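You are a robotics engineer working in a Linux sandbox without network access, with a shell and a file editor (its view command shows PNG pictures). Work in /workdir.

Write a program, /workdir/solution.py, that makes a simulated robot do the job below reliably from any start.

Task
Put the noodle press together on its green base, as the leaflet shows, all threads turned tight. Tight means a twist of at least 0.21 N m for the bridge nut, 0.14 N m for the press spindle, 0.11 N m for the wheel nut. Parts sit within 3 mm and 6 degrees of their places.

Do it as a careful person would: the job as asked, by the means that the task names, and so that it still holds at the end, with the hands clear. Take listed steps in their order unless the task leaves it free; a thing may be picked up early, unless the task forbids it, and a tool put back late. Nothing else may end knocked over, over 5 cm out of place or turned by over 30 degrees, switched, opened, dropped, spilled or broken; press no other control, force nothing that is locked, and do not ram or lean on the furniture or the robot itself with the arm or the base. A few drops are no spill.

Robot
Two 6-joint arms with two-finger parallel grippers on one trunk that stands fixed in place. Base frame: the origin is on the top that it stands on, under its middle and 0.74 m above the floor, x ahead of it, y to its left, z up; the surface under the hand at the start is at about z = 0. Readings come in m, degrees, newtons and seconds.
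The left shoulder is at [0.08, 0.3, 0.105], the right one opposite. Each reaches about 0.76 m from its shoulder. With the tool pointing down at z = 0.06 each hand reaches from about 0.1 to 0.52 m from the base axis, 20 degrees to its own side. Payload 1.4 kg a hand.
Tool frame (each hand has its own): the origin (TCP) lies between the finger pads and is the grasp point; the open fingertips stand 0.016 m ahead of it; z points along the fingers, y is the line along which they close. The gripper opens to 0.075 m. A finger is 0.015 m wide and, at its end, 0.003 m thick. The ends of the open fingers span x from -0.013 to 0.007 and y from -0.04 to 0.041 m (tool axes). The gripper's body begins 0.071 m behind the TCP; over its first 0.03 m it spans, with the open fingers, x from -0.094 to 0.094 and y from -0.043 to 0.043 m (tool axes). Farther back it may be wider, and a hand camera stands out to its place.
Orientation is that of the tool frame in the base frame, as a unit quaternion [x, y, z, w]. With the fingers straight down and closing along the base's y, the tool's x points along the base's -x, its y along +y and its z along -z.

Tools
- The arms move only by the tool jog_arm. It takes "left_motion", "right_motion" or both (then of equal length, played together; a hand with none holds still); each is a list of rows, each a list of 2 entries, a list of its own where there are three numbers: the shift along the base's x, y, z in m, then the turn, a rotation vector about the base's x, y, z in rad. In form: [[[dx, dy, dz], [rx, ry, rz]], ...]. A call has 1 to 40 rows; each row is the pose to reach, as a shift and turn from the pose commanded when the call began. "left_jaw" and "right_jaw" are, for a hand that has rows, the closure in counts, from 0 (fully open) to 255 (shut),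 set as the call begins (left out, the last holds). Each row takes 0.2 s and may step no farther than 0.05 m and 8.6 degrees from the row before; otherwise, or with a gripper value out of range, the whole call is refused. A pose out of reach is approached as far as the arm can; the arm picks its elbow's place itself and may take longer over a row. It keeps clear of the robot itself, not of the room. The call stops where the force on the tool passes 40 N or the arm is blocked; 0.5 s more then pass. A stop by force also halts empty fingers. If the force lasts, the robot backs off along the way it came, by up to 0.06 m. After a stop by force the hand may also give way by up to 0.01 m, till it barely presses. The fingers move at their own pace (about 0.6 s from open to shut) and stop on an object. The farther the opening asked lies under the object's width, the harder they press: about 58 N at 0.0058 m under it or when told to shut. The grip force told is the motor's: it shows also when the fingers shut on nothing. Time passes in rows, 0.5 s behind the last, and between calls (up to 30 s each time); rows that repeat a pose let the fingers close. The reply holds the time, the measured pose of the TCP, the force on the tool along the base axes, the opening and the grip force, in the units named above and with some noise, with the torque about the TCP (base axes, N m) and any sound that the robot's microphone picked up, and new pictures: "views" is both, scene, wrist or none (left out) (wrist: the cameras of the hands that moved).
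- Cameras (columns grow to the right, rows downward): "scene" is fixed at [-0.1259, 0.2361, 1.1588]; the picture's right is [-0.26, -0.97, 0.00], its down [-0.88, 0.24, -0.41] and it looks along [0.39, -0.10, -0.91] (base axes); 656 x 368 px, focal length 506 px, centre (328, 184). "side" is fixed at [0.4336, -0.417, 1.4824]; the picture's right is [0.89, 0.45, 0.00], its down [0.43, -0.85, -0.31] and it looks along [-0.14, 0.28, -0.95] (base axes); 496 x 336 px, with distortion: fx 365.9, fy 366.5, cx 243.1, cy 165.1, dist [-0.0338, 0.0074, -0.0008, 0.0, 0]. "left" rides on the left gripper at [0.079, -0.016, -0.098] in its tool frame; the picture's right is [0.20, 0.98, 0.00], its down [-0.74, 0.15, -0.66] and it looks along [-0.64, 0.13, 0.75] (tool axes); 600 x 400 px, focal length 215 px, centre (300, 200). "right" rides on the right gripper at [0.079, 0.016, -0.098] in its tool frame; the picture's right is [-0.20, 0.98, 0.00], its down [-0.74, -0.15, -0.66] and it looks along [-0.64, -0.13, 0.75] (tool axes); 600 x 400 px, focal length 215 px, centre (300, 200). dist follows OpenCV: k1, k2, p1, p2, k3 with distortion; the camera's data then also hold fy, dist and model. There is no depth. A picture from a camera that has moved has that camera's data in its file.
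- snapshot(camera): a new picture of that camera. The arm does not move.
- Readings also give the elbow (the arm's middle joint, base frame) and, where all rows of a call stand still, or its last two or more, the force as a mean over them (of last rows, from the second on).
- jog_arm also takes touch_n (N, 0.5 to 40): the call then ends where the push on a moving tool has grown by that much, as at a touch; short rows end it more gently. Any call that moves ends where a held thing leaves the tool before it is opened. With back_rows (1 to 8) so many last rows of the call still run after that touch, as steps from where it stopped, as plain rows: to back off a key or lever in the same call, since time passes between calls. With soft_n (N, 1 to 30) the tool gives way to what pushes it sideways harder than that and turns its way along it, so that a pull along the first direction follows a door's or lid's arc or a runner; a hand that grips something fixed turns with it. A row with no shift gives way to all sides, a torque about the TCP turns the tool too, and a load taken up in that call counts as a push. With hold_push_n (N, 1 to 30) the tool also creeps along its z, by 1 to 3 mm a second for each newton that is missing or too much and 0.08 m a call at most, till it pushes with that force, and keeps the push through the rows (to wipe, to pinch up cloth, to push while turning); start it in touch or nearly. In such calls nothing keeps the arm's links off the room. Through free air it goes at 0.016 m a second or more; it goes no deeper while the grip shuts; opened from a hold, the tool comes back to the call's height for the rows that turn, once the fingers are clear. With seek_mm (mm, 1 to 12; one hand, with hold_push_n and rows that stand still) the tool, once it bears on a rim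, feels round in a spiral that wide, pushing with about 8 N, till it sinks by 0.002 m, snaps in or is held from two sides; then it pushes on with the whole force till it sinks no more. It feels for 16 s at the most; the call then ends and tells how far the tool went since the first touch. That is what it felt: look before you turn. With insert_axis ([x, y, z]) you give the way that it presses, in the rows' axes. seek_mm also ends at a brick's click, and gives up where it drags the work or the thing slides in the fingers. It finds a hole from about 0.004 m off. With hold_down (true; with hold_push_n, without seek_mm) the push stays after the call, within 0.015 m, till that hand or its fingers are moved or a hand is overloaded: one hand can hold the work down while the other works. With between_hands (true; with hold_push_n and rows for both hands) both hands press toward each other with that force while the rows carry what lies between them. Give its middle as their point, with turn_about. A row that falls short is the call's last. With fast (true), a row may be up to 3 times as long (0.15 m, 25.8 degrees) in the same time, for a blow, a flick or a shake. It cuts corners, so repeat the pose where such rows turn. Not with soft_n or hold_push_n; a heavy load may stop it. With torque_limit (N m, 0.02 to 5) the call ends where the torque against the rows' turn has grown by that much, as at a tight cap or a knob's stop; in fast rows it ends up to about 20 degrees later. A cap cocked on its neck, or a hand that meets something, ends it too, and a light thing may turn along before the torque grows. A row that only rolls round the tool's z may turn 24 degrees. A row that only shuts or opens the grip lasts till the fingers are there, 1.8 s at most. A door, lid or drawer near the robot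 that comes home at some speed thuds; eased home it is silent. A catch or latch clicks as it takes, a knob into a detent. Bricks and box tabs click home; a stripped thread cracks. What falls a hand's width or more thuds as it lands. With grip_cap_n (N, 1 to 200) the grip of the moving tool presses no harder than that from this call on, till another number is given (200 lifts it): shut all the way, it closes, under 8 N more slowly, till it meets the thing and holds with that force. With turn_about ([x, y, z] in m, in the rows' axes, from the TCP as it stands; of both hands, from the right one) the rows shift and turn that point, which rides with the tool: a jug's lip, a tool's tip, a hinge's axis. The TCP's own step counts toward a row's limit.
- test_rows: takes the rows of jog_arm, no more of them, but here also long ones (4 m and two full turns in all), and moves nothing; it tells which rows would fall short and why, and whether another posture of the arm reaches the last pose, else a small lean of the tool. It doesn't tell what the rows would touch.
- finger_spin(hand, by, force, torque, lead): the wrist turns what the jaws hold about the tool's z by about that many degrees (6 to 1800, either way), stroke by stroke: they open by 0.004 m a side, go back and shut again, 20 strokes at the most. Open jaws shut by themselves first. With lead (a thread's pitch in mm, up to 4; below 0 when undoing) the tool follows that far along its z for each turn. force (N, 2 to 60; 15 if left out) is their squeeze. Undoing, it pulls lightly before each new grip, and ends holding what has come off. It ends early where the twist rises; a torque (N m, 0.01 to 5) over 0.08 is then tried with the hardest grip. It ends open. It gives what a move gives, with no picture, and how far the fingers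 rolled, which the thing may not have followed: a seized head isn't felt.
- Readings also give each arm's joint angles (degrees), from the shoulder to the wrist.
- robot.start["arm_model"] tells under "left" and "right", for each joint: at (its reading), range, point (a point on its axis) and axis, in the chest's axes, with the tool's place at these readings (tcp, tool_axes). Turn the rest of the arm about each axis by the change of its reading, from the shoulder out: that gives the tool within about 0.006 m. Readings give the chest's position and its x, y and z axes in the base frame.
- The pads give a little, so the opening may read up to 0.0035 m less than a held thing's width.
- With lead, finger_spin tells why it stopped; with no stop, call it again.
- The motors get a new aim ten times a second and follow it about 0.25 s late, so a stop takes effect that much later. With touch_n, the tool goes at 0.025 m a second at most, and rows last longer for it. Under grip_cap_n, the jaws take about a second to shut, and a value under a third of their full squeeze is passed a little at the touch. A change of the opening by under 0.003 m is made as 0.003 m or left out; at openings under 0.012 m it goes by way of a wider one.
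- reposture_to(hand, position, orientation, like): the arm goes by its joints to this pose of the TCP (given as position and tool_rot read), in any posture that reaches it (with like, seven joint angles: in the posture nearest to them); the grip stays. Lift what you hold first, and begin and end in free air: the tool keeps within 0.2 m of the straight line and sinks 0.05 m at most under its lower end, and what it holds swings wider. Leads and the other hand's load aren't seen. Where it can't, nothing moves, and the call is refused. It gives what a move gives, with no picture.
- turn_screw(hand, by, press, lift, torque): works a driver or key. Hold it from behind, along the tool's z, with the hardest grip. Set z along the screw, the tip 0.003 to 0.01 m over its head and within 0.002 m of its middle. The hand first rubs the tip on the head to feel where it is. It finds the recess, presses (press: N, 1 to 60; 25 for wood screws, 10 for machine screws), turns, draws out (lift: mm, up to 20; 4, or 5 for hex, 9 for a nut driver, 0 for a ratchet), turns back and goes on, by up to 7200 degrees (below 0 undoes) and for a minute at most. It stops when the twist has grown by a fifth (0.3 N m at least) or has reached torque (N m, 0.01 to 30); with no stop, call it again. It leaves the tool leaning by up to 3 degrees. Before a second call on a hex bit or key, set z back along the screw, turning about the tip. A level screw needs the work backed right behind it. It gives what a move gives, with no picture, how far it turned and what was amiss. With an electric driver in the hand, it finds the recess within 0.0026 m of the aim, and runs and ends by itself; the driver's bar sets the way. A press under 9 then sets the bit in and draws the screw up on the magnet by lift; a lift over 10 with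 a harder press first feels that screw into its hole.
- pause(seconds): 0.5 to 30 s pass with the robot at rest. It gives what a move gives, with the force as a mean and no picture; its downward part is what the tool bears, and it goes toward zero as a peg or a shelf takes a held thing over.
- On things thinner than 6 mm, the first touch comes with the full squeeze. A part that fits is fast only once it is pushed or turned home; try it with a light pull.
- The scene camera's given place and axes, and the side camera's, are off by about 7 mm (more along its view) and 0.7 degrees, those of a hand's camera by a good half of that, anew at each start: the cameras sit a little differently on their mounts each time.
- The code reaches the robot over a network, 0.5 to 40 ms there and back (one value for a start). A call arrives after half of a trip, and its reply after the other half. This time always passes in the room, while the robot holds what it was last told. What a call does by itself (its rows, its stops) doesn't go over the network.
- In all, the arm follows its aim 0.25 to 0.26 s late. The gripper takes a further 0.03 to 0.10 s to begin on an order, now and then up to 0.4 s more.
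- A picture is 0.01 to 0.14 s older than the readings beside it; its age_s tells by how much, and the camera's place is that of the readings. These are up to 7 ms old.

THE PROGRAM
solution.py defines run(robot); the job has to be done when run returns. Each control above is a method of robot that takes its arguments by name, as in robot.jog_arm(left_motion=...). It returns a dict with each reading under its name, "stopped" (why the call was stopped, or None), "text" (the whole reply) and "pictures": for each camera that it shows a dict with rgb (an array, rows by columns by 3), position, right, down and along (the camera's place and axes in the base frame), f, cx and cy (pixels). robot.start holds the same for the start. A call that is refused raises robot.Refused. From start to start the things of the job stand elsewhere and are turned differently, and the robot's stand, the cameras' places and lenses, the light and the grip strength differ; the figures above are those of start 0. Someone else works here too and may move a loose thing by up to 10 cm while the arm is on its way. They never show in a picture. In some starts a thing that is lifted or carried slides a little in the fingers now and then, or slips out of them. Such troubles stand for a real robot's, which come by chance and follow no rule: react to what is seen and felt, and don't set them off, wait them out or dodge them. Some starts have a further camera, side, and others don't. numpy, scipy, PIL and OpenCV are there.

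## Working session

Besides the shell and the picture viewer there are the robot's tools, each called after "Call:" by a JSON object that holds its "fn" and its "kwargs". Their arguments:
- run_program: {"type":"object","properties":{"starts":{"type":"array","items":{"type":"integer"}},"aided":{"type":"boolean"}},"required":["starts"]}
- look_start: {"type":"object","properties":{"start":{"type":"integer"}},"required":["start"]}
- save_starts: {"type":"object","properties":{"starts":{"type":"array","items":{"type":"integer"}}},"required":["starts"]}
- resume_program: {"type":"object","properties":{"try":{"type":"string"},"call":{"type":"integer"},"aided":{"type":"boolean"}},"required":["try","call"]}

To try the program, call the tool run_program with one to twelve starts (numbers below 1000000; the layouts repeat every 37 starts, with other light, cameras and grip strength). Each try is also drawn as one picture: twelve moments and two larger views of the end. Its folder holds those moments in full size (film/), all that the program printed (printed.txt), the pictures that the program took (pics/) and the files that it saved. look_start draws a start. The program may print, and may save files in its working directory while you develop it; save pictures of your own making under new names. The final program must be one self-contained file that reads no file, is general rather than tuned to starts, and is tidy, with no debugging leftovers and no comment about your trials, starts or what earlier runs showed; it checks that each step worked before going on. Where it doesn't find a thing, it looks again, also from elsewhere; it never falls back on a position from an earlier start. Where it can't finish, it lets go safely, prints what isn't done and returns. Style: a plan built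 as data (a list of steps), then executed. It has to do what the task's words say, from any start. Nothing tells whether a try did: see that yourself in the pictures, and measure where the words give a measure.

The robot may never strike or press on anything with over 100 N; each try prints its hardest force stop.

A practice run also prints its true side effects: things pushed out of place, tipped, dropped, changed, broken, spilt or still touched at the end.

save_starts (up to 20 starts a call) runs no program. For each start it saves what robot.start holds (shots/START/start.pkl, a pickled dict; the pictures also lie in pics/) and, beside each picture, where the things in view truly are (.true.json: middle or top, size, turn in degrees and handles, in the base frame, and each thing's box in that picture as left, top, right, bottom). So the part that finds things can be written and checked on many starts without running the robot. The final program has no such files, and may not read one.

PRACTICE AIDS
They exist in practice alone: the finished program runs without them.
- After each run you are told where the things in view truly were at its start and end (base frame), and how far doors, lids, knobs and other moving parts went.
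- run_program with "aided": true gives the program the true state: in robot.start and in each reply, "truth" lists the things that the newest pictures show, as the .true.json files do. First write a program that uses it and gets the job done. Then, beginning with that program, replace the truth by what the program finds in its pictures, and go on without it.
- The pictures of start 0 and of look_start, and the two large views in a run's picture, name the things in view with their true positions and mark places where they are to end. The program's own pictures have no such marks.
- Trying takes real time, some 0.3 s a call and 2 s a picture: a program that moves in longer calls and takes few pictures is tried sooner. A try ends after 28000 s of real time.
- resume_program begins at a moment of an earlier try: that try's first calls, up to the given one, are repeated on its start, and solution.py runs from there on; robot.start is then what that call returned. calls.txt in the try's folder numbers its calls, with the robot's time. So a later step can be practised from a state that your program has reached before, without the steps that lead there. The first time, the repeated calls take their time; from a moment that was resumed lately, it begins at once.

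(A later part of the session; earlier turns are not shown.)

```bash
cd /workdir; cat src/60_plan.py
```

```text
# ---------------------------------------------------------------- choosing hand and grip

Hold = namedtuple("Hold", "pose width opening merit pinched")
Transfer = namedtuple("Transfer", "hand hold spin goal towed", defaults=[False])


def holds(width, opening, low, tilts, radius=0.0, azimuths=(0,), merit=0.0, flat=False):
    """Ways to hold a thing (mm, degrees), with the best tilt first.

    The fingertips reach down to low.  They close on the thing's axis, or on a wall at that radius.
    """
    found = []
    for (rank, tilt), azimuth, side in product(enumerate(tilts), azimuths, (1, -1) if radius else (1,)):
        tool = turn(1, np.pi - tilt * DEG) @ shift(z=-6 * MM)
        depth = -carry(tool, FINGER[2:5] * MM)[:, 2].min()
        middle = turn(2, azimuth * DEG) @ shift(0, side * radius * MM, low * MM + depth)
        pinched = carry(middle, np.array([(0, 0, 1), (0, 0, -1), (1, 0, 0), (-1, 0, 0)][:4 if flat or radius else 2]) * 8 * MM)
        found.append(Hold(middle @ tool, width * MM, opening * MM, merit - 0.08 * rank, pinched))
    return found


def hooks(x, y, z, tilts, azimuths, rolls):
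    """Ways to put the lowest point of the shut fingertips on a point of a thing (mm, degrees)."""
    return [Hold(shift(x * MM, y * MM, z * MM) @ turn(2, azimuth * DEG) @ turn(1, np.pi - tilt * DEG) @ turn(2, roll * DEG)
                 @ shift(-7 * MM * np.cos(roll * DEG), 0, -13.5 * MM), 0.0, 0.0, 0.0, None)
            for tilt, azimuth, roll in product(tilts, azimuths, rolls)]


def slanted(straight, height, slants):
    """Holds that lean toward one finger's side, about a point of the thing's axis (mm, degrees)."""
    return [hold._replace(pose=shift(z=height * MM) @ turn(0, slant * DEG) @ shift(z=-height * MM) @ hold.pose)
            for hold, slant in product(straight, slants)]


@lru_cache(None)
def flank_holds(kind, tilts=(48, -42, 58, -56, 138, -132, 124, -120, 90, -90), play=12):
    """Ways to hold a round thing across its axis that keep the fingertips off the table however it rests."""
    width, top, found = HOLDS[kind][0].width, height_of(kind), []
    half = np.array([width / 2, 0, top / 2])
    for tilt, share in product(tilts, (0.5, 0.25, 0.75)[:3 if top > 0.04 else 1]):
        tool = shift(z=share * top) @ turn(1, np.pi - tilt * DEG) @ shift(z=-6 * MM)
        ahead = np.sign(tool[:3, 2].round(3))
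        too_far = ((carry(tool, FINGER[2:5] * MM) - half * UP) * ahead).max(0) - half + 3.5 * MM
        found.append(Hold(shift(*-ahead * too_far.clip(0)) @ tool, width, min(width + play * MM, FULL_OPENING),
                          -abs(share - 0.5), (share * top + np.array([[8], [-8]]) * MM) * UP))
    return found


def fallen_holds(kind):
    """Ways to hold a round thing that has fallen over: across its axis or, if it is short, from end to end."""
    top = height_of(kind)
    middle = shift(z=top / 2) @ turn(0, np.array([90, -90]) * DEG) @ shift(z=-max(6 * MM, 0.018 - HOLDS[kind][0].width / 2))
    pinched = np.array([(1, 0, 0), (-1, 0, 0), (0, 1, 0), (0, -1, 0)]) * 8 * MM + top / 2 * UP
    return flank_holds(kind) + [Hold(pose, top, top + 0.012, -0.3, pinched) for pose in middle if top + 0.012 < FULL_OPENING]


def moved(frame, given):
    """Holds that are given in some frame on the thing."""
    return [hold._replace(pose=frame @ hold.pose, pinched=carry(frame, hold.pinched)) for hold in given]


def lying_tows(kind):
    """Ways to grip a slender lying thing at a slant, from far off."""
    if height_of(kind) < 1.5 * HOLDS[kind][0].width:
        return []
    return [tow for hold in flank_holds(kind, (55, -55, 48, -48, 125, -125, 132, -132), 36)[::3]
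            for tow in slanted([hold], height_of(kind) / 2 / MM, (25, -25, 42, -42))]


HOLDS = {
    "drip pan": holds(2.4, 18, 6, (15, 0, 30, -15, 45), radius=50.4),
    "noodle sieve": holds(2.6, 18, 15, (15, 0, 30, -15, 45), radius=46),
    "short pillar": holds(23, 40, 34, (61, 58, 64, 40, 20, 0, -20)),
    "tall pillar": holds(23, 40, 48, (45, 55, 35, 65, 20, 0, -20)),
    "barrel yoke": holds(67, 75, 2.5, (30, 40, 20, 0, -20), azimuths=(42, -42, 0)),
    "noodle die": holds(54.6, 68, 6.5, (15, 30, 0, 45, -20)),
    "dough barrel": holds(53, 72, 28, (30, 45, 15, 0, 55, -20)),
    "wooden plunger": holds(40, 58, 63, (35, 45, 25, 60, 10, -10)),
    "thrust pad": holds(19.4, 34, 9.5, (30, 40, 20, 50, 0, -20)),
    "press bridge": holds(30, 48, 3, (30, 40, 20, 0, -20), flat=True)
    + holds(26, 44, 16, (30, 40, 50, 20, 0), azimuths=(30, 60, 90, -30, -60), merit=-0.4),
    "bridge nut": holds(28, 44, 4, (42, 35, 46, 25, 0, -20)),
    "press spindle": holds(26, 42, 31, (65, 55, 75, 45, 90, 35, 105, -60, -45, -75, -90, 120, 132)),
    "hand wheel": holds(9.5, 22, 2.5, (35, 42, 25, 0, -20), radius=40.7),
    "wheel nut": holds(24, 40, 3, (42, 35, 46, 25, 0, -20)),
}
# Ways to hold a bar that has landed upside down or on its side, such that the other hand can take it over.
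UNDERHOLDS = {
    "barrel yoke": moved(attitudes("barrel yoke")[2], holds(67, 75, 7, (30, 40, 20, 0, -20), azimuths=(42, -42))),
    "press bridge": moved(attitudes("press bridge")[2], holds(30, 48, 13, (30, 40, 20, 0, -20), flat=True))
    + moved(attitudes("press bridge")[1] @ shift(-0.05, 0.005), holds(13.4, 44, 16, (30, 40, 15, 0, -15), flat=True))
    + moved(attitudes("press bridge")[1] @ shift(0.05, 0.005), holds(13.4, 44, 16, (30, 40, 15, 0, -15), azimuths=[180], flat=True)),
}
# Ways to drag a thing that is out of reach of the holds: by a hole, by the rim, or gripped at a slant.
TOWS = {
    "barrel yoke": hooks(-ROD_X, 0, 7, (40, 44), range(-90, 91, 15), [0]),
    "press bridge": hooks(-ROD_X, 0, 11, (40, 44), range(-90, 91, 15), [0]),
    "hand wheel": hooks(-21, -12, 7, (46, 52, 58), (10, 20, 30, 40, 50), (90, -90)),
    "bridge nut": slanted(holds(28, 42, 9, (-20, 0, -32)), 12, (16, -16)),
    "wheel nut": slanted(holds(24, 38, 8, (-20, 0, -32)), 10, (16, -16)),
}
FOLDS = {"barrel yoke": 2, "press bridge": 2, "hand wheel": 6}
PARK = np.array([50, -25, 92, 70, 0, 0]) * DEG


def mirrored(hand, q):
    """A posture given for the left arm, for either arm."""
    return q * [SIDE[hand], 1, 1, 1, SIDE[hand], SIDE[hand]]


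def hover(kind):
    """How far over its grip a hand is clear of a thing's top."""
    return max(0.05, 0.8 * height_of(kind))


def lift_for(world, thing):
    """How far a thing must go straight up to be free, also of a rod that it sits on."""
    pose = inverse(world.pose(world.the("base"))) @ world.pose(thing)
    rods = carry(inverse(pose), np.array([(x * MM, 0, pose[2, 3] + 0.005) for x in (ROD_X, -ROD_X)]))
    on_rod = piece_distance(SHAPES[thing.kind][0], rods).min() < 0.006
    return max(hover(thing.kind), on_rod * (0.225 - pose[2, 3]))


def symmetries(kind, steps=36):
    count = FOLDS.get(kind, steps)
    return turn(2, np.arange(count) * 2 * np.pi / count)


def comfort(space, tools, rise, turning=False, slant=0.3):
    """How well the tool takes each pose and moves straight up from it, with a liking for much room and a straight wrist.

    Poses at which the fingers' line of closing slants more than allowed are out of the question.
    So is turning with the wrist bent almost square, where its axes line up.
    """
    ease = np.where(np.abs(tools[..., 2, 1]) < slant, 1.0, 0.0)
    if turning:
        ease *= np.abs(space.joints(tools)[..., 4]) < 72 * DEG
    for height in np.roll(np.linspace(0, rise, int(rise / 0.04) + 2), 1):
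        ease[ease > 0] = np.minimum(ease[ease > 0], space.ease(shift(z=height) @ tools[ease > 0]))
    q = space.joints(shift(z=0.02) @ tools[ease > 0])
    balls = np.hstack([place_balls(shift(*-arm_root(hand)[:2]) @ tools[ease > 0], HAND_HULL) for hand in SIDE])
    from_foot = (piece_distance(SHAPES["foot plate"][0], balls) - balls[..., 3]).min(-1)
    ease[ease > 0] += 0.7 + ramp(from_foot, -0.05, 0.04) + 10 * space.room(q) - 0.25 * q[:, 4] ** 2 - 0.05 * q[:, 5] ** 2
    return np.where(ease > 0, ease, -np.inf)


class Chooser:
    """Works out who takes a thing how, and whether it must be set down on the way."""

    def __init__(self, world, thing, spent=()):
        kind, upright = thing.kind, world.pose(thing)[2, 2] > 0.7
        self.world, self.thing, self.spent, self.fallen = world, thing, spent, kind in TUMBLING and not upright
        self.options = list(product(SIDE, fallen_holds(kind) if self.fallen else HOLDS[kind]))
        self.tows = TOWS.get(kind, []) if upright else lying_tows(kind)
        self.space = lru_cache(None)(lambda hand, opening: Space(world, hand, opening, None, [thing], mirrored(OTHER[hand], PARK)))
        self.spots, self.merits = self.free_spots(int(self.fallen or kind in LYING))
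        self.leaving = lru_cache(None)(lambda i: self.rate_leaving(self.options[i], self.spots))
        self.taking = lru_cache(None)(lambda i: self.rate_spots(self.options[i], self.spots))

    def rate(self, option, poses, rise, spins=None, turning=False):
        """The comfort of a hand and hold, for poses of the thing and each of its symmetries."""
        hand, hold = option
        tools = poses[..., None, :, :] @ (symmetries(self.thing.kind) if spins is None else spins) @ hold.pose
        return comfort(self.space(hand, hold.opening), tools, rise, turning, 0.3 if self.thing.holder else 0.15) + hold.merit / 2

    def free_spots(self, attitude):
        """Poses on the table with room round them, where the thing hasn't been yet; and how good each is."""
        kind, now = self.thing.kind, self.world.pose(self.thing)
        yaws = np.arange(0, 360 / FOLDS.get(kind, 1), 30) if kind in FOLDS or attitude == 1 else [0]
        x, y, yaw = np.array(list(product(np.arange(0.14, 0.56, 0.04), np.arange(-0.56, 0.57, 0.04), yaws))).T
        spots = shift(x, y) @ turn(2, yaw * DEG) @ attitudes(kind)[attitude]
        room = self.room_at(spots)
        free = (room > 0.014) & (np.abs((inverse(self.world.pose(self.world.the("base"))) @ spots)[:, :2, 3]) < [0.55, 0.33]).all(1)
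        for place in self.spent:
            free &= np.hypot(x - place[0], y - place[1]) > 0.03
        return spots[free], 30 * np.minimum(room[free] - 0.03, 0) - length((spots[free] - now)[:, :2, 3])

    def raised(self, option, spots):
        """Where to let go over spots of one attitude: a hand that leans far can't bring a squat thing all the way down."""
        tools = spots.reshape(-1, 1, 4, 4)[:1] @ symmetries(None) @ option[1].pose
        balls = place_balls(tools, np.vstack([PALM_BALLS, CAMERA_BALLS]))
        lowest = (balls[..., 2] - balls[..., 3]).min(-1).max(initial=-np.inf)
        squat = self.thing.kind in TUMBLING and height_of(self.thing.kind) < 0.025
        return shift(z=np.clip(0.008 - lowest, 0, 0.018 if squat else 0.003)) @ spots

    def rate_spots(self, option, spots):
        return self.rate(option, spots, hover(self.thing.kind), symmetries(self.thing.kind, 12)).max(1)

    def rate_leaving(self, option, spots):
        """How well a hand and hold suit leaving the thing at each spot."""
        raised = self.raised(option, spots)
        return self.rate_spots(option, raised) - 60 * (raised - spots)[:, 2, 3]

    def room_at(self, poses):
        """How far the thing would be from all others at each pose."""
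        points, obstacles = carry(poses, body_balls(self.thing.kind)[::2, :3]), self.space("left", 0.0).obstacles
        return np.min([piece_distance(piece._replace(bore=0), carry(into, points)).min(-1)
                       for pieces, into in obstacles for piece in pieces], 0)

    def choose(self, goal, rise, turning, allowed):
        """The next transfer, if there is one: to the goal (then its own goal is None), or to a spot on the table."""
        now, spins = self.world.pose(self.thing), symmetries(self.thing.kind)
        if self.thing.kind in BARS and now[2, 2] < 0.7:
            hand, hold, spin = self.easiest(UNDERHOLDS[self.thing.kind], now, spins, allowed)
            return Transfer(hand, hold, spin, None) if hand else self.tow(now, spins, allowed) or self.roll(now, allowed)
        takes = np.array([self.rate(option, now, lift_for(self.world, self.thing)) for option in self.options])
        put, ends = self.rate_standing() if self.fallen else (self.rate_goal(goal, rise, turning), [None] * len(takes))
        while takes.max() > 0 and put.max() > 0:
            take = takes.max(1)
            best = (take + put).argmax()
            weakest = min(take[best], put[best])
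            relay = weakest < min(1.5, take.max() - 0.3, put.max() - 0.3) and self.relay(take, put, weakest + 0.3)
            if weakest < 0 and not relay:
                break
            best, spot = relay or (best, ends[best])
            (hand, hold), spin = self.options[best], takes[best].argmax()
            if allowed(hand, now @ spins[spin] @ hold.pose):
                return Transfer(hand, hold, spins[spin], spot)
            takes[best, spin] = -np.inf
        if put.max() < 0:
            raise Trouble("neither hand can reach its place")
        return self.tow(now, spins, allowed) or self.roll(now, allowed)

    def easiest(self, choices, now, spins, allowed):
        """The hand, hold and spin with which the thing is reached best, if there are any."""
        backed, options = shift(z=np.array([[0], [-hover(self.thing.kind)]])), list(product(SIDE, choices))
        eases = [self.space(hand, hold.opening).ease(now @ spins @ hold.pose @ backed).min(0) for hand, hold in options]
        for ease, ((hand, hold), spin) in sorted(zip(np.ravel(eases), product(options, spins)), key=lambda pair: -pair[0]):
            if ease > 0 and allowed(hand, now @ spin @ hold.pose):
                return hand, hold, spin
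        return None, None, None

    def roll(self, now, allowed):
        """A transfer that strokes over the thing's top, so that it rolls or slides toward more room or better reach."""
        kind, middle = self.thing.kind, middle_of(self.thing.kind, now)
        half = carry(now, body_balls(kind)[:, :3])[:, 2].max() - middle[2]
        lying = abs(now[2, 2]) < 0.7
        ways = unit(np.cross(UP, now[:3, 2])) * [[1], [-1]] if lying else symmetries(None, 12)[:, :3, 0]
        awkward = np.min([np.abs(length((middle + 0.025 * ways - arm_root(hand))[:, :2]) - 0.33) for hand in SIDE], 0)
        way = ways[np.argmax(np.minimum(self.room_at(shift(*0.025 * ways.T) @ now), 0.025) - 0.5 * awkward * (awkward > 0.15))]
        top = inverse(now) @ shift(*middle + half * (UP - 0.4 * way))
        strokes = [hold._replace(pose=top @ hold.pose) for hold in hooks(0, 0, 0, (10, 30, 50, 62, 72), range(0, 360, 20), (0, 90, -90))]
        hand, hold, spin = self.easiest(strokes, now, symmetries(None, 1), allowed)
        return hand and Transfer(hand, hold, spin, shift(*way * (0.02 + half)) @ now, True)

    def tow(self, now, spins, allowed):
        """A transfer that drags the thing toward where an arm works best, as far as the way is clear."""
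        hand, hold, spin = self.easiest(self.tows, now, spins, allowed)
        if not hand:
            return None
        inward, aside = (working_pose(hand) - now)[:3, 3], np.arange(-60, 61, 15)[:, None] * DEG
        heading, way = np.arctan2(inward[1], inward[0]) + aside, np.arange(0, 0.125, 0.01)
        poses = shift(way * np.cos(heading), way * np.sin(heading)) @ now
        clear = ((self.room_at(poses) > min(self.room_at(now) - MM, 0.016))
                 & (self.space(hand, hold.opening).ease(poses @ spin @ hold.pose) > 0))
        gain = np.cumprod(clear, 1) * way * np.cos(aside)
        return Transfer(hand, hold, spin, poses.reshape(-1, 4, 4)[gain.argmax()], True)

    def meeting(self, giver):
        """A transfer by which the other hand takes the thing from this arm; its goal is where they meet."""
        kind, taker, grip = self.thing.kind, OTHER[giver.hand], inverse(self.world.local(self.thing))
        poses = tool_pose(giver.hand, mirrored(giver.hand, stock_postures())) @ inverse(grip)
        poses = poses[(length(poses[:, :3, 3] - [0.3, 0, 0.25]) < 0.2)]
        poses = poses[self.room_at(poses) > 0.03]
        backed, fingers = shift(z=np.array([[0], [-hover(kind)]])), place_balls(grip, hand_balls(giver.hand, giver.hold.opening))

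        def rate(hand, opening, tools):
            space = self.space(hand, opening)
            q = space.joints(tools)
            return np.where(space.ease(tools @ backed).min(0) > 0.9, 30 * space.room(q) - q[:, 4] ** 2 - 0.3 * q[:, 3] ** 2, -np.inf)

        giving, best = rate(giver.hand, giver.hold.opening, poses @ grip) - 3 * poses[:, 2, 3], (-np.inf, None)
        poses, giving = poses[giving > -np.inf], giving[giving > -np.inf]
        for hold, spin in product(HOLDS[kind], symmetries(kind)):
            if gaps_between(place_balls(spin @ hold.pose, hand_balls(taker, hold.opening)), fingers).min() > 0.003:
                rates = giving + rate(taker, hold.opening, poses @ spin @ hold.pose) + hold.merit
                if rates.max(initial=-np.inf) > best[0]:
                    best = rates.max(), Transfer(taker, hold, spin, poses[rates.argmax()])
        if not best[1]:
            raise BadGrip("the other hand can't take it over")
        return best[1]

    def rate_goal(self, goal, rise, turning):
        """How well each option suits a goal, at which the thing may have to be turned."""
        spins = symmetries(None if turning else self.thing.kind)
        rates = np.array([self.rate(option, goal, rise, spins, turning) for option in self.options])
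        strokes = (rates > 0).sum(1) * 10
        return rates.max(1) + (np.where(strokes >= 70, (strokes - 110) / 60, -np.inf) if turning else 0)

    def rate_standing(self):
        """How well each option suits standing the thing up on the table, and at which spot."""
        spots, merit = self.free_spots(0)
        merit -= 1.5 * length(spots[:, :2, 3] - [0.3, 0])
        spots, merit = spots[np.argsort(-merit)[:50]], -np.sort(-merit)[:50]
        rates = np.array([self.rate_leaving(option, spots) + merit for option in self.options])
        ends = [self.raised(option, spot) for option, spot in zip(self.options, spots[rates.argmax(1)])]
        return np.where(rates.max(1) > -np.inf, rates.max(1).clip(0.1), -np.inf), ends

    def relay(self, take, put, to_beat):
        """The option and spot for a change of grip, if its weakest part beats that rate."""
        first, second = self.by_spots(take, self.leaving), self.by_spots(put, self.taking)
        weakest = np.minimum(first.max(0), second.max(0))
        total = np.where(weakest > to_beat, first.max(0) + second.max(0) + weakest + self.merits, -np.inf)
        if total.max(initial=-np.inf) == -np.inf:
            return None
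        best = first[:, total.argmax()].argmax()
        return best, self.raised(self.options[best], self.spots[total.argmax()])

    def by_spots(self, rates, at_spots):
        """For the best options of each hand, how good a transfer is that has its other end at each spot."""
        table = np.full((len(rates), len(self.spots)), -np.inf)
        for hand in SIDE:
            for i in [i for i in np.argsort(-rates) if rates[i] > 0 and self.options[i][0] == hand][:4]:
                table[i] = 0.8 * np.minimum(at_spots(i), rates[i]) + 0.1 * (at_spots(i) + rates[i])
        return table

    def spot_for(self, hand, hold):
        """A spot at which to set the thing down as it is held now; near the middle, either hand can take it again."""
        held = hand, hold._replace(pose=inverse(self.world.local(self.thing)))
        for attitude in [1] if self.thing.kind in LYING else [0, 2] if self.thing.kind in BARS else [0, 1]:
            spots, merit = self.free_spots(attitude)
            merit += self.rate_leaving(held, spots) - 2 * length(spots[:, :2, 3] - [0.3, 0])
            if merit.max(initial=-np.inf) > -np.inf:
                return self.raised(held, spots[merit.argmax()])
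        raise BadGrip("there is no spot to set it down at")


@lru_cache(None)
def stock_postures():
    low, high = np.array([[-100, -60, 35, -30, -72, -110], [130, 50, 150, 82, 72, 110]]) * DEG
    return np.random.default_rng(0).uniform(low, high, (30000, 6))


def viewpoint(world, space, point, distance, elevation, across=None):
    """A posture from which a hand's camera sees the point well, if possible across a direction."""
    q = mirrored(space.hand, stock_postures())
    cameras = tool_pose(space.hand, q + space.error[:6]) @ world.mount(space.hand)
    seen, back = carry(inverse(cameras), point[None])[:, 0], cameras[:, :3, 3] - point
    merit = -10 * np.abs(length(back) - distance) - 2.5 * np.abs(np.arcsin(unit(back)[:, 2]) - elevation)
    merit -= 0.6 * joint_travel(q - world.stances[space.hand].q)
    if across is not None:
        merit += 2.5 * np.abs(np.cross(unit(back * [1, 1, 0]), unit(across * [1, 1, 0]))[:, 2])
    framed = (np.abs(seen[:, 0]) < 0.85 * seen[:, 2]) & (np.abs(seen[:, 1] + 0.5 * seen[:, 2]) < 0.2 * seen[:, 2])
    ranked = np.flatnonzero(framed)[np.argsort(-merit[framed])]
    ranked = ranked[space.room(q[ranked]) > 0.03][:60]
    if not len(ranked):
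        raise Trouble("there is no place to look from")
    targets = point + np.array(list(product((-0.012, 0.012), (-0.012, 0.012), (0, 0.02))))
    for i in ranked:
        eye = cameras[i, :3, 3]
        hidden = balls_hide(space.robot, eye, targets + 0.06 * unit(back[i]))
        for pieces, into in space.obstacles:
            local = carry(into, np.vstack([eye, targets + 0.04 * unit(back[i])]))
            hidden |= np.any([piece_entry(piece, local[0], local[1:]) < 1 for piece in pieces], 0)
        merit[i] -= 4 * hidden.mean()
    return q[ranked[merit[ranked].argmax()]]
```

```bash
cd /workdir; sed -n 150,530p src/30_vision.py
```

```text
    """One resting posture of an arm."""
    hand: str
    q: np.ndarray
    opening: float


@dataclass(eq=False)
class Thing:
    """A thing whose pose is its anchor, in the base frame or its holder's, plus a believed error."""
    kind: str
    anchor: np.ndarray
    holder: str = None
    fitted: bool = False
    lost: bool = False


Outline = namedtuple("Outline", "points pixels normals colours")
Match = namedtuple("Match", "view thing points normals targets weights")

# An arm's errors: joint offsets, skew of the tool, skew of the whole arm, sag per metre of lever.
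ARM_SPREAD = np.r_[np.array([0.4, 0.7, 0.3, 3.2, 1.9, 3.4]) * DEG, spread_of(0.6, 0.15), spread_of(3, 0.7),
                   np.array([0.7, 0.7, 2, 2]) * DEG]
MOUNT_SPREAD = np.r_[2.7 * MM, 2.7 * MM, 4.7 * MM, np.full(3, 0.25 * DEG)]
STANCE_SPREAD = np.full(6, 0.08 * DEG)


def levers(links):
    """The levers on which the gripper's weight acts at the four middle joints."""
    body = carry(links[-1], np.array([[-0.03, 0, -0.1]]))[..., 0, :]
    return np.stack([np.cross(body - links[i][..., :3, 3], links[i][..., :3, JOINT_AXES[i]])[..., 2]
                     for i in range(1, 5)], -1)


def working_pose(hand):
    return shift(0.4, 0.3 * SIDE[hand], 0.1) @ turn(1, np.pi)


def arm_doubt(hand):
    """Covariance of an arm's errors; they nearly cancel in the tool's position at its working pose."""
    pose = working_pose(hand)
    mix = np.eye(len(ARM_SPREAD))
    moves = np.linalg.solve(twists(np.eye(3), pose[:3, 3]), joint_twists(link_poses(hand, solve_joints(hand, pose))))
    mix[12:15, :6] = -moves[:3]
    return mix * ARM_SPREAD**2 @ mix.T


def arm_skews(hand, error):
    pivot = shift(*working_pose(hand)[:3, 3])
    return nudged(pivot, error[..., 12:18]) @ inverse(pivot), nudged(np.eye(4), error[..., 6:12])


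def joint_errors(hand, q, error):
    return error[..., :6] + (error[..., 18:] * levers(link_poses(hand, q))) @ np.eye(6)[1:5]


def true_links(hand, q, error):
    """True poses of the links and the tool, given the joints' readings and the arm's errors."""
    whole, tool = arm_skews(hand, error)
    links = [whole @ link for link in link_poses(hand, q + joint_errors(hand, q, error))]
    return links[:6] + [links[6] @ tool]


def true_joints(hand, pose, error):
    """The joints' readings at which the tool truly has the pose."""
    whole, tool = arm_skews(hand, error)
    q = solve_joints(hand, inverse(whole) @ pose @ inverse(tool))
    return q - joint_errors(hand, q - error[:6], error)


class World:
    """The things, the arms' errors and the cameras' mounts, all estimated together from outlines."""

    def __init__(self):
        self.belief, self.things, self.stances = Belief(), [], {}
        self.mounts = {hand: camera_mount(hand) for hand in SIDE}
        self.white, self.kept = {}, []
        for hand in SIDE:
            self.belief.put(("arm", hand), arm_doubt(hand))
            self.belief.put(("mount", hand), MOUNT_SPREAD)
            self.add("foot plate", shift(*arm_root(hand)[:2]), spread_of(1, 1))
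        self.add("mast foot", np.eye(4), spread_of(1, 1))

    def note(self, reply):
        """Takes in the arms' readings.  Earlier stances are forgotten unless a kept view needs them."""
        for hand in SIDE:
            new, old = Stance(hand, read_joints(hand, reply), reply[hand + "_gripper_width"]), self.stances.get(hand)
            slope, kept = np.zeros((6, len(self.belief.mean))), 0.0
            if old:
                kept = 0.98 * np.exp(-length(new.q - old.q) / 0.5)
                slope[:, self.belief.index[old]] = kept * np.eye(6)
            error = slope @ self.belief.mean
            self.belief.put(new, STANCE_SPREAD * np.sqrt(1 - kept**2), slope)
            self.belief.mean[self.belief.index[new]] = error
            self.stances = {**self.stances, hand: new}
        needed = {stance for owner in [self, *self.kept] for stance in owner.stances.values()}
        self.belief.drop(*[key for key in self.belief.index if isinstance(key, Stance) and key not in needed])

    def add(self, kind, pose, spread):
        thing = Thing(kind, pose)
        self.things.append(thing)
        self.belief.put(thing, spread)
        return thing

    def put(self, thing, pose, spread, on=None):
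        """Starts afresh with the thing's pose; it shares the errors of a thing that it rests on."""
        thing.anchor = pose
        self.belief.put(thing, spread, on and np.linalg.solve(twists(np.eye(3), pose[:3, 3]), self.thing_at(on)[1]))

    def lose(self, thing):
        """From now on the thing's pose only tells over which spot of the table it was last."""
        self.hand_over(thing, None, spread_of(1, 1))
        thing.anchor[2, 3] = 0
        thing.lost, thing.fitted = True, False

    @property
    def present(self):
        return [thing for thing in self.things if not thing.lost]

    def the(self, kind):
        return next(thing for thing in self.things if thing.kind == kind)

    def hand_over(self, thing, holder, spread):
        """From now on the thing rides with this hand, or stands still."""
        (pose, slope), (frame, frame_slope) = self.thing_at(thing), self.frame_at(self.stances.get(holder))
        thing.anchor, thing.holder = inverse(frame) @ pose, holder
        self.belief.put(thing, spread, np.linalg.solve(twists(frame[:3, :3], pose[:3, 3]), slope - frame_slope))

    def pinch(self, thing, points):
        """Takes in that these points of a held thing lie midway between the pads."""
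        pose, slope = self.local(thing), np.zeros((len(points), len(self.belief.mean)))
        placed, across = carry(pose, points), np.tile([0.0, 1, 0], (len(points), 1))
        slope[:, self.belief.index[thing]] = np.c_[across, np.cross(placed - pose[:3, 3], across)]
        self.belief.observe(slope, placed[:, 1], 0.3 * MM)

    def loosen(self, thing, spread, pivot=None):
        """Allows for a small unseen motion of the thing, about its origin or a pivot (in its parent's frame)."""
        mix = twists(np.eye(3), np.zeros(3) if pivot is None else pivot - self.local(thing)[:3, 3])
        self.belief.cov[np.ix_(self.belief.index[thing], self.belief.index[thing])] += mix * spread**2 @ mix.T

    # Each of the next methods gives a pose and how it moves with the unknowns (6 x n).

    def arm_at(self, hand, q):
        """Where the tool truly is when the joints read q."""
        error, columns = self.belief["arm", hand], self.belief.index["arm", hand]
        links = true_links(hand, q, error)
        pose, axes = links[-1], joint_twists(links)
        slope = np.zeros((6, len(self.belief.mean)))
        slope[:, columns] = np.c_[axes, twists(pose[:3, :3], pose[:3, 3]),
                                  twists(np.eye(3), working_pose(hand)[:3, 3] + error[12:15]), axes[:, 1:5] * levers(links)]
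        return pose, slope

    def tool_at(self, stance):
        pose, slope = self.arm_at(stance.hand, stance.q + self.belief[stance])
        slope[:, self.belief.index[stance]] = slope[:, self.belief.index["arm", stance.hand][:6]]
        return pose, slope

    def camera_at(self, view):
        pose, slope = self.frame_at(view.stances.get(view.camera))
        pose = pose @ self.mount(view.camera)
        slope[:, self.belief.index["mount", view.camera]] = twists(pose[:3, :3], pose[:3, 3])
        return pose, slope

    def thing_at(self, thing, stances=None):
        frame, slope = self.frame_at((stances or self.stances).get(thing.holder))
        pose = frame @ self.local(thing)
        slope[:, self.belief.index[thing]] = twists(frame[:3, :3], pose[:3, 3])
        return pose, slope

    def frame_at(self, stance):
        return self.tool_at(stance) if stance else (np.eye(4), np.zeros((6, len(self.belief.mean))))

    def mount(self, camera):
        return self.mounts[camera] @ nudged(np.eye(4), self.belief["mount", camera])

    def local(self, thing):
        return nudged(thing.anchor, self.belief[thing])

    def pose(self, thing):
        return self.thing_at(thing)[0] if thing.holder else self.local(thing)

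    def tool(self, hand):
        return self.tool_at(self.stances[hand])[0]

    def view(self, camera, picture):
        """Prepares a picture: its colours are scaled so that the table is white."""
        if camera not in self.mounts:
            axes = np.array([picture["right"], picture["down"], picture["along"]]).T
            self.mounts[camera] = make_pose(picture["position"], Rotation.from_matrix(axes).as_matrix())
            self.belief.put(("mount", camera), 1.8 * MOUNT_SPREAD)
        view = View(camera, picture, self.stances)
        view.mask_gripper(self.mount(camera) if camera in SIDE else None)
        pose = self.camera_at(view)[0]
        pixels = np.mgrid[4:view.size[0]:8, 4:view.size[1]:8].reshape(2, -1).T
        rays = view.rays(pixels) @ pose[:3, :3].T
        spots = pose[:3, 3] - rays * pose[2, 3] / np.minimum(rays[:, 2:], -1e-3)
        rgb = cv2.blur(view.raw, (3, 3))[pixels[:, 1], pixels[:, 0]].astype(float)
        plain = (rgb.min(1) > 0.72 * rgb.max(1)) & (rgb[:, 1] < 1.12 * rgb[:, 0]) & (rgb.max(1) < 248) & (rgb.min(1) > 60)
        table = rgb[plain & view.is_open(pixels, 12) & (length(spots[:, :2] - [0.33, 0]) < 0.6)]
        if len(table) > 100 or camera not in self.white:
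            self.white[camera] = np.median(table if len(table) else rgb, 0)
        view.develop(self.white[camera])
        return view

    def outlines(self, view, things):
        """For each thing the part of its outline that the view should show."""
        camera = self.camera_at(view)[0]
        eye, seen = camera[:3, 3], inverse(camera)
        poses = {thing: self.thing_at(thing, view.stances)[0] for thing in dict.fromkeys([*self.present, *things])}
        eyes = {thing: carry(inverse(pose), eye[None])[0] for thing, pose in poses.items()}
        ways = np.array([middle_of(thing.kind, pose) - eye for thing, pose in poses.items()])
        spans = np.array([bounding_ball(thing.kind)[1] for thing in poses]) / length(ways)
        spans = np.where(spans < 1, np.arcsin(np.minimum(spans, 1)), np.pi)
        crossing = dict(zip(poses, np.arccos(np.clip(unit(ways) @ unit(ways).T, -1, 1)) < spans + spans[:, None]))
        robot, outlines = self.robot_balls(view), {}
        for thing in [thing for thing in things if colour_of(thing.kind)]:
            pieces = SHAPES[thing.kind]
            pixel = max(length(eyes[thing] - 2 * bounding_ball(thing.kind)[0]), 0.05) / view.focal[0]
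            contours = [piece_contour(piece, eyes[thing], 3 * pixel) for piece in pieces]
            points, facing = (np.vstack(values) for values in zip(*contours))
            colours = np.repeat([piece.colour for piece in pieces], [len(contour[0]) for contour in contours])
            placed = carry(poses[thing], points)
            beside = placed + facing @ poses[thing][:3, :3].T * 1.5 * length(placed - eye)[:, None] / view.focal[0]
            pixels = view.project(carry(seen, placed))
            shown = (carry(seen, placed)[:, 2] > 0.02) & view.is_open(pixels) & ~balls_hide(robot, eye, placed)
            for other in compress(poses, crossing[thing] & shown.any()):
                local = carry(inverse(poses[other]), beside)
                for piece in SHAPES[other.kind]:
                    alike = (colours == piece.colour) & (piece.colour not in UNPAINTED)
                    if other is not thing or piece.colour != "rim":
                        shown &= piece_entry(piece, eyes[other], local) >= np.where(alike, np.inf, 1)
            if shown.sum() >= 5:
                along = view.project(carry(seen, placed + 1e-4 * unit(np.cross(beside - placed, placed - eye)))) - pixels
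                normals = unit(along)[:, ::-1] * [-1, 1]
                outlines[thing] = Outline(*(values[shown] for values in (points, pixels, normals, colours)))
        return outlines

    def robot_balls(self, view):
        balls = [MAST_BALLS[:3]]
        for hand, stance in view.stances.items():
            balls += [foot_balls(hand), arm_balls(link_poses(hand, stance.q))]
            if hand != view.camera:
                balls.append(place_balls(self.tool_at(stance)[0], hand_balls(hand, stance.opening)))
        return np.vstack(balls)

    def pixel_slopes(self, view, camera, points, normals):
        """How far points (base frame) move along picture normals for a motion against the camera."""
        seen = carry(inverse(camera), points)
        depth, scaled = np.maximum(seen[:, 2:], 0.005), normals * view.focal
        pull = np.c_[scaled / depth, -(scaled * seen[:, :2]).sum(1, keepdims=True) / depth**2] @ camera[:3, :3].T
        return view.project(seen), np.c_[pull, np.cross(points, pull)]

    def match(self, view, thing, outline):
        """Finds the outline in the picture: first as a whole, then point by point."""
        points, pixels, normals, colours = outline
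        (camera, camera_slope), (pose, slope) = self.camera_at(view), self.thing_at(thing, view.stances)
        placed, relative = carry(pose, points), (slope - camera_slope) @ self.belief.cov @ (slope - camera_slope).T
        moves = self.pixel_slopes(view, camera, np.tile(placed.mean(0), (2, 1)), np.eye(2))[1]
        doubt = moves @ relative @ moves.T + np.eye(2) * 0.7**2
        reach = int(np.clip(3 * np.sqrt(np.linalg.eigvalsh(doubt)[1]), 2, 30))
        apart = self.pixel_slopes(view, camera, placed, normals)[1] - normals @ moves
        scale = view.focal[0] / carry(inverse(camera), placed)[:, 2]
        slack = np.hypot(0.9, np.where(colours == "rim", 1.2, 0.3) * MM * scale)
        width = np.minimum(np.hypot(1.5 * slack, 1.5 * np.sqrt((apart @ relative * apart).sum(1).clip(0))), 6)
        offsets, score, contrast = view.edge_scores(pixels, normals, colours, reach + int(2 * width.max()), np.median(scale))
        shifts = np.mgrid[-reach:reach + 1, -reach:reach + 1].reshape(2, -1).T
        shifts = shifts[length(shifts) <= reach]
        columns = np.rint(2 * (shifts @ normals.T - offsets[0])).astype(int)
        total = maximum_filter1d(score, 1 + 2 * int(np.median(width) - 1), 1)[np.arange(len(score)), columns].mean(1)
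        best = shifts[np.argmax(total - 0.012 * (shifts @ np.linalg.inv(doubt) * shifts).sum(1))]
        found, weights = nearest_edges(offsets, score, contrast, normals @ best, width[:, None])
        return Match(view, thing, points, normals / slack[:, None], ((pixels * normals).sum(1) + found) / slack, weights)

    def misfit(self, match, camera=None):
        """A match's distances (px) from the believed outline, and their slopes."""
        camera, camera_slope = camera or self.camera_at(match.view)
        pose, slope = (self.thing_at(match.thing, match.view.stances) if match.thing
                       else self.tool_at(match.view.stances[match.view.camera]))
        pixels, pull = self.pixel_slopes(match.view, camera, carry(pose, match.points), match.normals)
        return (pixels * match.normals).sum(1) - match.targets, pull, slope - camera_slope

    def adjust(self, prior, matches, softness):
        """Sets the belief to the prior (mean, information) improved by the matches."""
        for width in (3 * softness, 1.5 * softness, softness):
            information, push = prior[1].copy(), prior[1] @ (self.belief.mean - prior[0])
            cameras = {view: self.camera_at(view) for view in {match.view for match in matches}}
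            for match in matches:
                miss, pull, slope = self.misfit(match, cameras[match.view])
                weights = match.weights / (1 + (miss / width) ** 2) ** 2 / 0.35**2
                # A whole outline may be seen a little shifted or swollen.
                terms = np.c_[pull, miss, match.normals, np.ones(len(miss))]
                sums = terms.T @ (terms * weights[:, None])
                sums = sums[:7, :7] - sums[:7, 7:] @ np.linalg.solve(sums[7:, 7:] + np.eye(3) / 0.15**2, sums[7:, :7])
                used = np.flatnonzero(np.abs(slope).sum(0))
                information[np.ix_(used, used)] += slope[:, used].T @ sums[:6, :6] @ slope[:, used]
                push += slope.T @ sums[:6, 6]
            factor = cho_factor(information)
            self.belief.mean = self.belief.mean - cho_solve(factor, push)
        self.belief.cov = cho_solve(factor, np.eye(len(push)))

    def prior(self):
        return self.belief.mean.copy(), cho_solve(cho_factor(self.belief.cov), np.eye(len(self.belief.mean)))

    def support(self, match):
        """How well (0 to 1) an outline was found where it is now believed to be."""
        return float(((np.abs(self.misfit(match)[0]) < 1.0) * np.sqrt(match.weights)).mean())

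    def supports(self, matches):
        """For each thing that showed well enough to tell, its support over all views."""
        sums = {}
        for match in matches:
            sums[match.thing] = sums.get(match.thing, 0) + min(len(match.points), 40) * np.array([self.support(match), 1])
        return {thing: found / count for thing, (found, count) in sums.items() if count >= 12}

    def fit(self, views, things=None, prior=None, rounds=3):
        """Improves the belief by the outlines in the views; returns the matches."""
        prior = prior or self.prior()
        for left in range(rounds)[::-1]:
            matches = [self.match(view, thing, outline)
                       for view in views for thing, outline in self.outlines(view, things or self.present).items()]
            good = [match for match in matches if (np.sqrt(match.weights).mean() if left else self.support(match)) > 0.35]
            self.adjust(prior, good, 1.0 + 1.0 * left)
        return matches

    def try_poses(self, views, thing, poses, spread, to_beat):
        """Puts the thing at the pose (in its parent's frame) that fits the views best, if one beats that support.

        Of poses that fit about equally well it takes the first.
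        """
        before, best = self.belief, (to_beat, self.belief, thing.anchor)
        for pose in poses:
            self.belief = before.copy()
            self.put(thing, pose, spread)
            support = self.supports(self.fit(views, [thing])).get(thing, 0)
            if support > best[0]:
                best = support + 0.03, self.belief, pose
        _, self.belief, thing.anchor = best
        return self.belief is not before

    def fit_mount(self, views):
        """Finds how a hand's camera sits on its gripper from the gripper's outline."""
        hand, prior = views[0].camera, self.prior()
        points, tangents = gripper_contour(hand, views[0].stances[hand].opening)

        def outline():
            seen = inverse(self.mount(hand))
            pixels = views[0].project(carry(seen, points))
            return pixels, unit(views[0].project(carry(seen, points + 1e-4 * tangents)) - pixels)[:, ::-1] * [-1, 1]

        trials = np.mgrid[-10:10.1:1, -10:10.1:1, -16:16.1:1.6].reshape(3, -1).T * MM
        pixels = views[0].project(carry(inverse(self.mounts[hand]), points) - trials[:, None])
        shade = cv2.GaussianBlur(np.mean([np.log(view.rgb.mean(2) + 0.1) for view in views], 0), (0, 0), 2)
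        rise = (sample(np.dstack(np.gradient(shade)[::-1]), pixels) * outline()[1]).sum(2)
        self.belief.mean[self.belief.index["mount", hand][:3]] = trials[np.clip(rise, -0.02, 0.06).mean(1).argmax()]
        for reach in (4, 3, 2):
            pixels, normals = outline()
            scores = [view.edge_scores(pixels, normals, np.full(len(points), "gripper"), reach) for view in views]
            offsets, score, contrast = (np.mean(values, 0) for values in zip(*scores))
            found, weights = nearest_edges(offsets, score, contrast, np.zeros(len(points)), reach)
            self.adjust(prior, [Match(views[0], None, points, normals, (pixels * normals).sum(1) + found, weights)], reach / 3)
        for view in views:
            view.mask_gripper(self.mount(hand))


def balls_hide(balls, eye, points):
    centres = balls[:, :3] - eye
    along = unit(points - eye) @ centres.T
    return ((along > 0) & (along < length(points - eye)[:, None])
            & (length(centres) ** 2 - along**2 < balls[:, 3] ** 2)).any(1)


def nearest_edges(offsets, score, contrast, expected, width):
    """For each row the best edge near the expected offset, and its weight (0: none)."""
    peak = np.zeros(score.shape, bool)
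    peak[:, 1:-1] = (contrast[:, 1:-1] > contrast[:, :-2]) & (contrast[:, 1:-1] >= contrast[:, 2:])
    merit = score * peak * np.exp(-0.5 * ((offsets - expected[:, None]) / width) ** 2)
    rows, best = np.arange(len(score)), np.clip(merit.argmax(1), 1, len(offsets) - 2)
    before, at, after = (contrast[rows, best + i] for i in (-1, 0, 1))
    fine = np.clip(0.25 * (before - after) / np.minimum(before - 2 * at + after, -1e-9), -0.5, 0.5)
    return offsets[best] + fine, np.where(merit[rows, best] > 0.15, ramp(score[rows, best], 0.25, 0.7), 0)
```

```bash
cd /workdir/dev; export OMP_NUM_THREADS=1; cat lk.py | head -40; RAW=1 python lk.py 1 2 047.126:931 047.126:934 047.126:1012 047.126:1097
```

```text
# lk.py scale cols run:n ...   replays looks and draws them; crop option via env C=x0,y0,x1,y1
import sys; sys.path.insert(0,'/workdir/dev')
from harness import *
from tv import draw,grid
def replay(d,n):
    j,V=loadviews(f'/workdir/runs/{d}/look{int(n.rstrip("+")):04d}.pkl');w=j.world;v=V[n.count('+')]
    j.study(V);return w,v,[w.match(v,t,o) for t,o in w.outlines(v,w.things).items()]
def items(args):
    for a in args:
        if ':' in a: d,a=a.split(':');d=d.replace('.','_start')
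        yield d,a
if __name__=='__main__':
    ims=[];sc=float(sys.argv[1]);C=[int(float(x)*sc) for x in os.environ.get('C','0,0,600,400').split(',')]
    for d,n in items(sys.argv[3:]):
        w,v,ms=replay(d,n)
        if os.environ.get('RAW'): w.things=[];ms=[]
        im=np.ascontiguousarray(draw(w,v,ms,sc,False)[C[1]:C[3],C[0]:C[2]]);cv2.putText(im,d[9:]+':'+n,(4,14),0,.5,(0,255,255));ims.append(im)
    cv2.imwrite('/workdir/v/a.png',grid(ims,int(sys.argv[2])))
```

View /workdir/v/a.png

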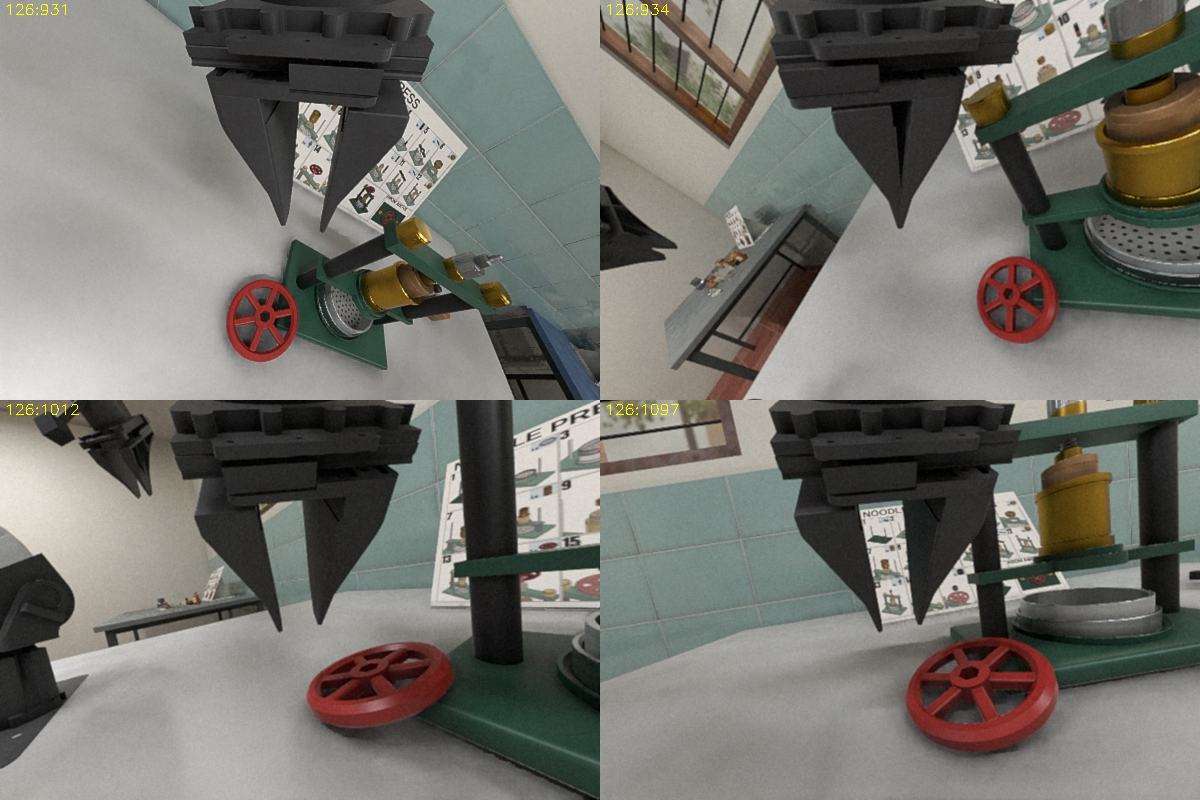

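```bash
cd /workdir/dev; export OMP_NUM_THREADS=1; RAW=1 C=150,150,500,400 python lk.py 1.7 2 047.126:889 047.126:920 047.126:1160 047.126:1162 047.126:915+ 047.126:1012
```

```text
(no output)
```

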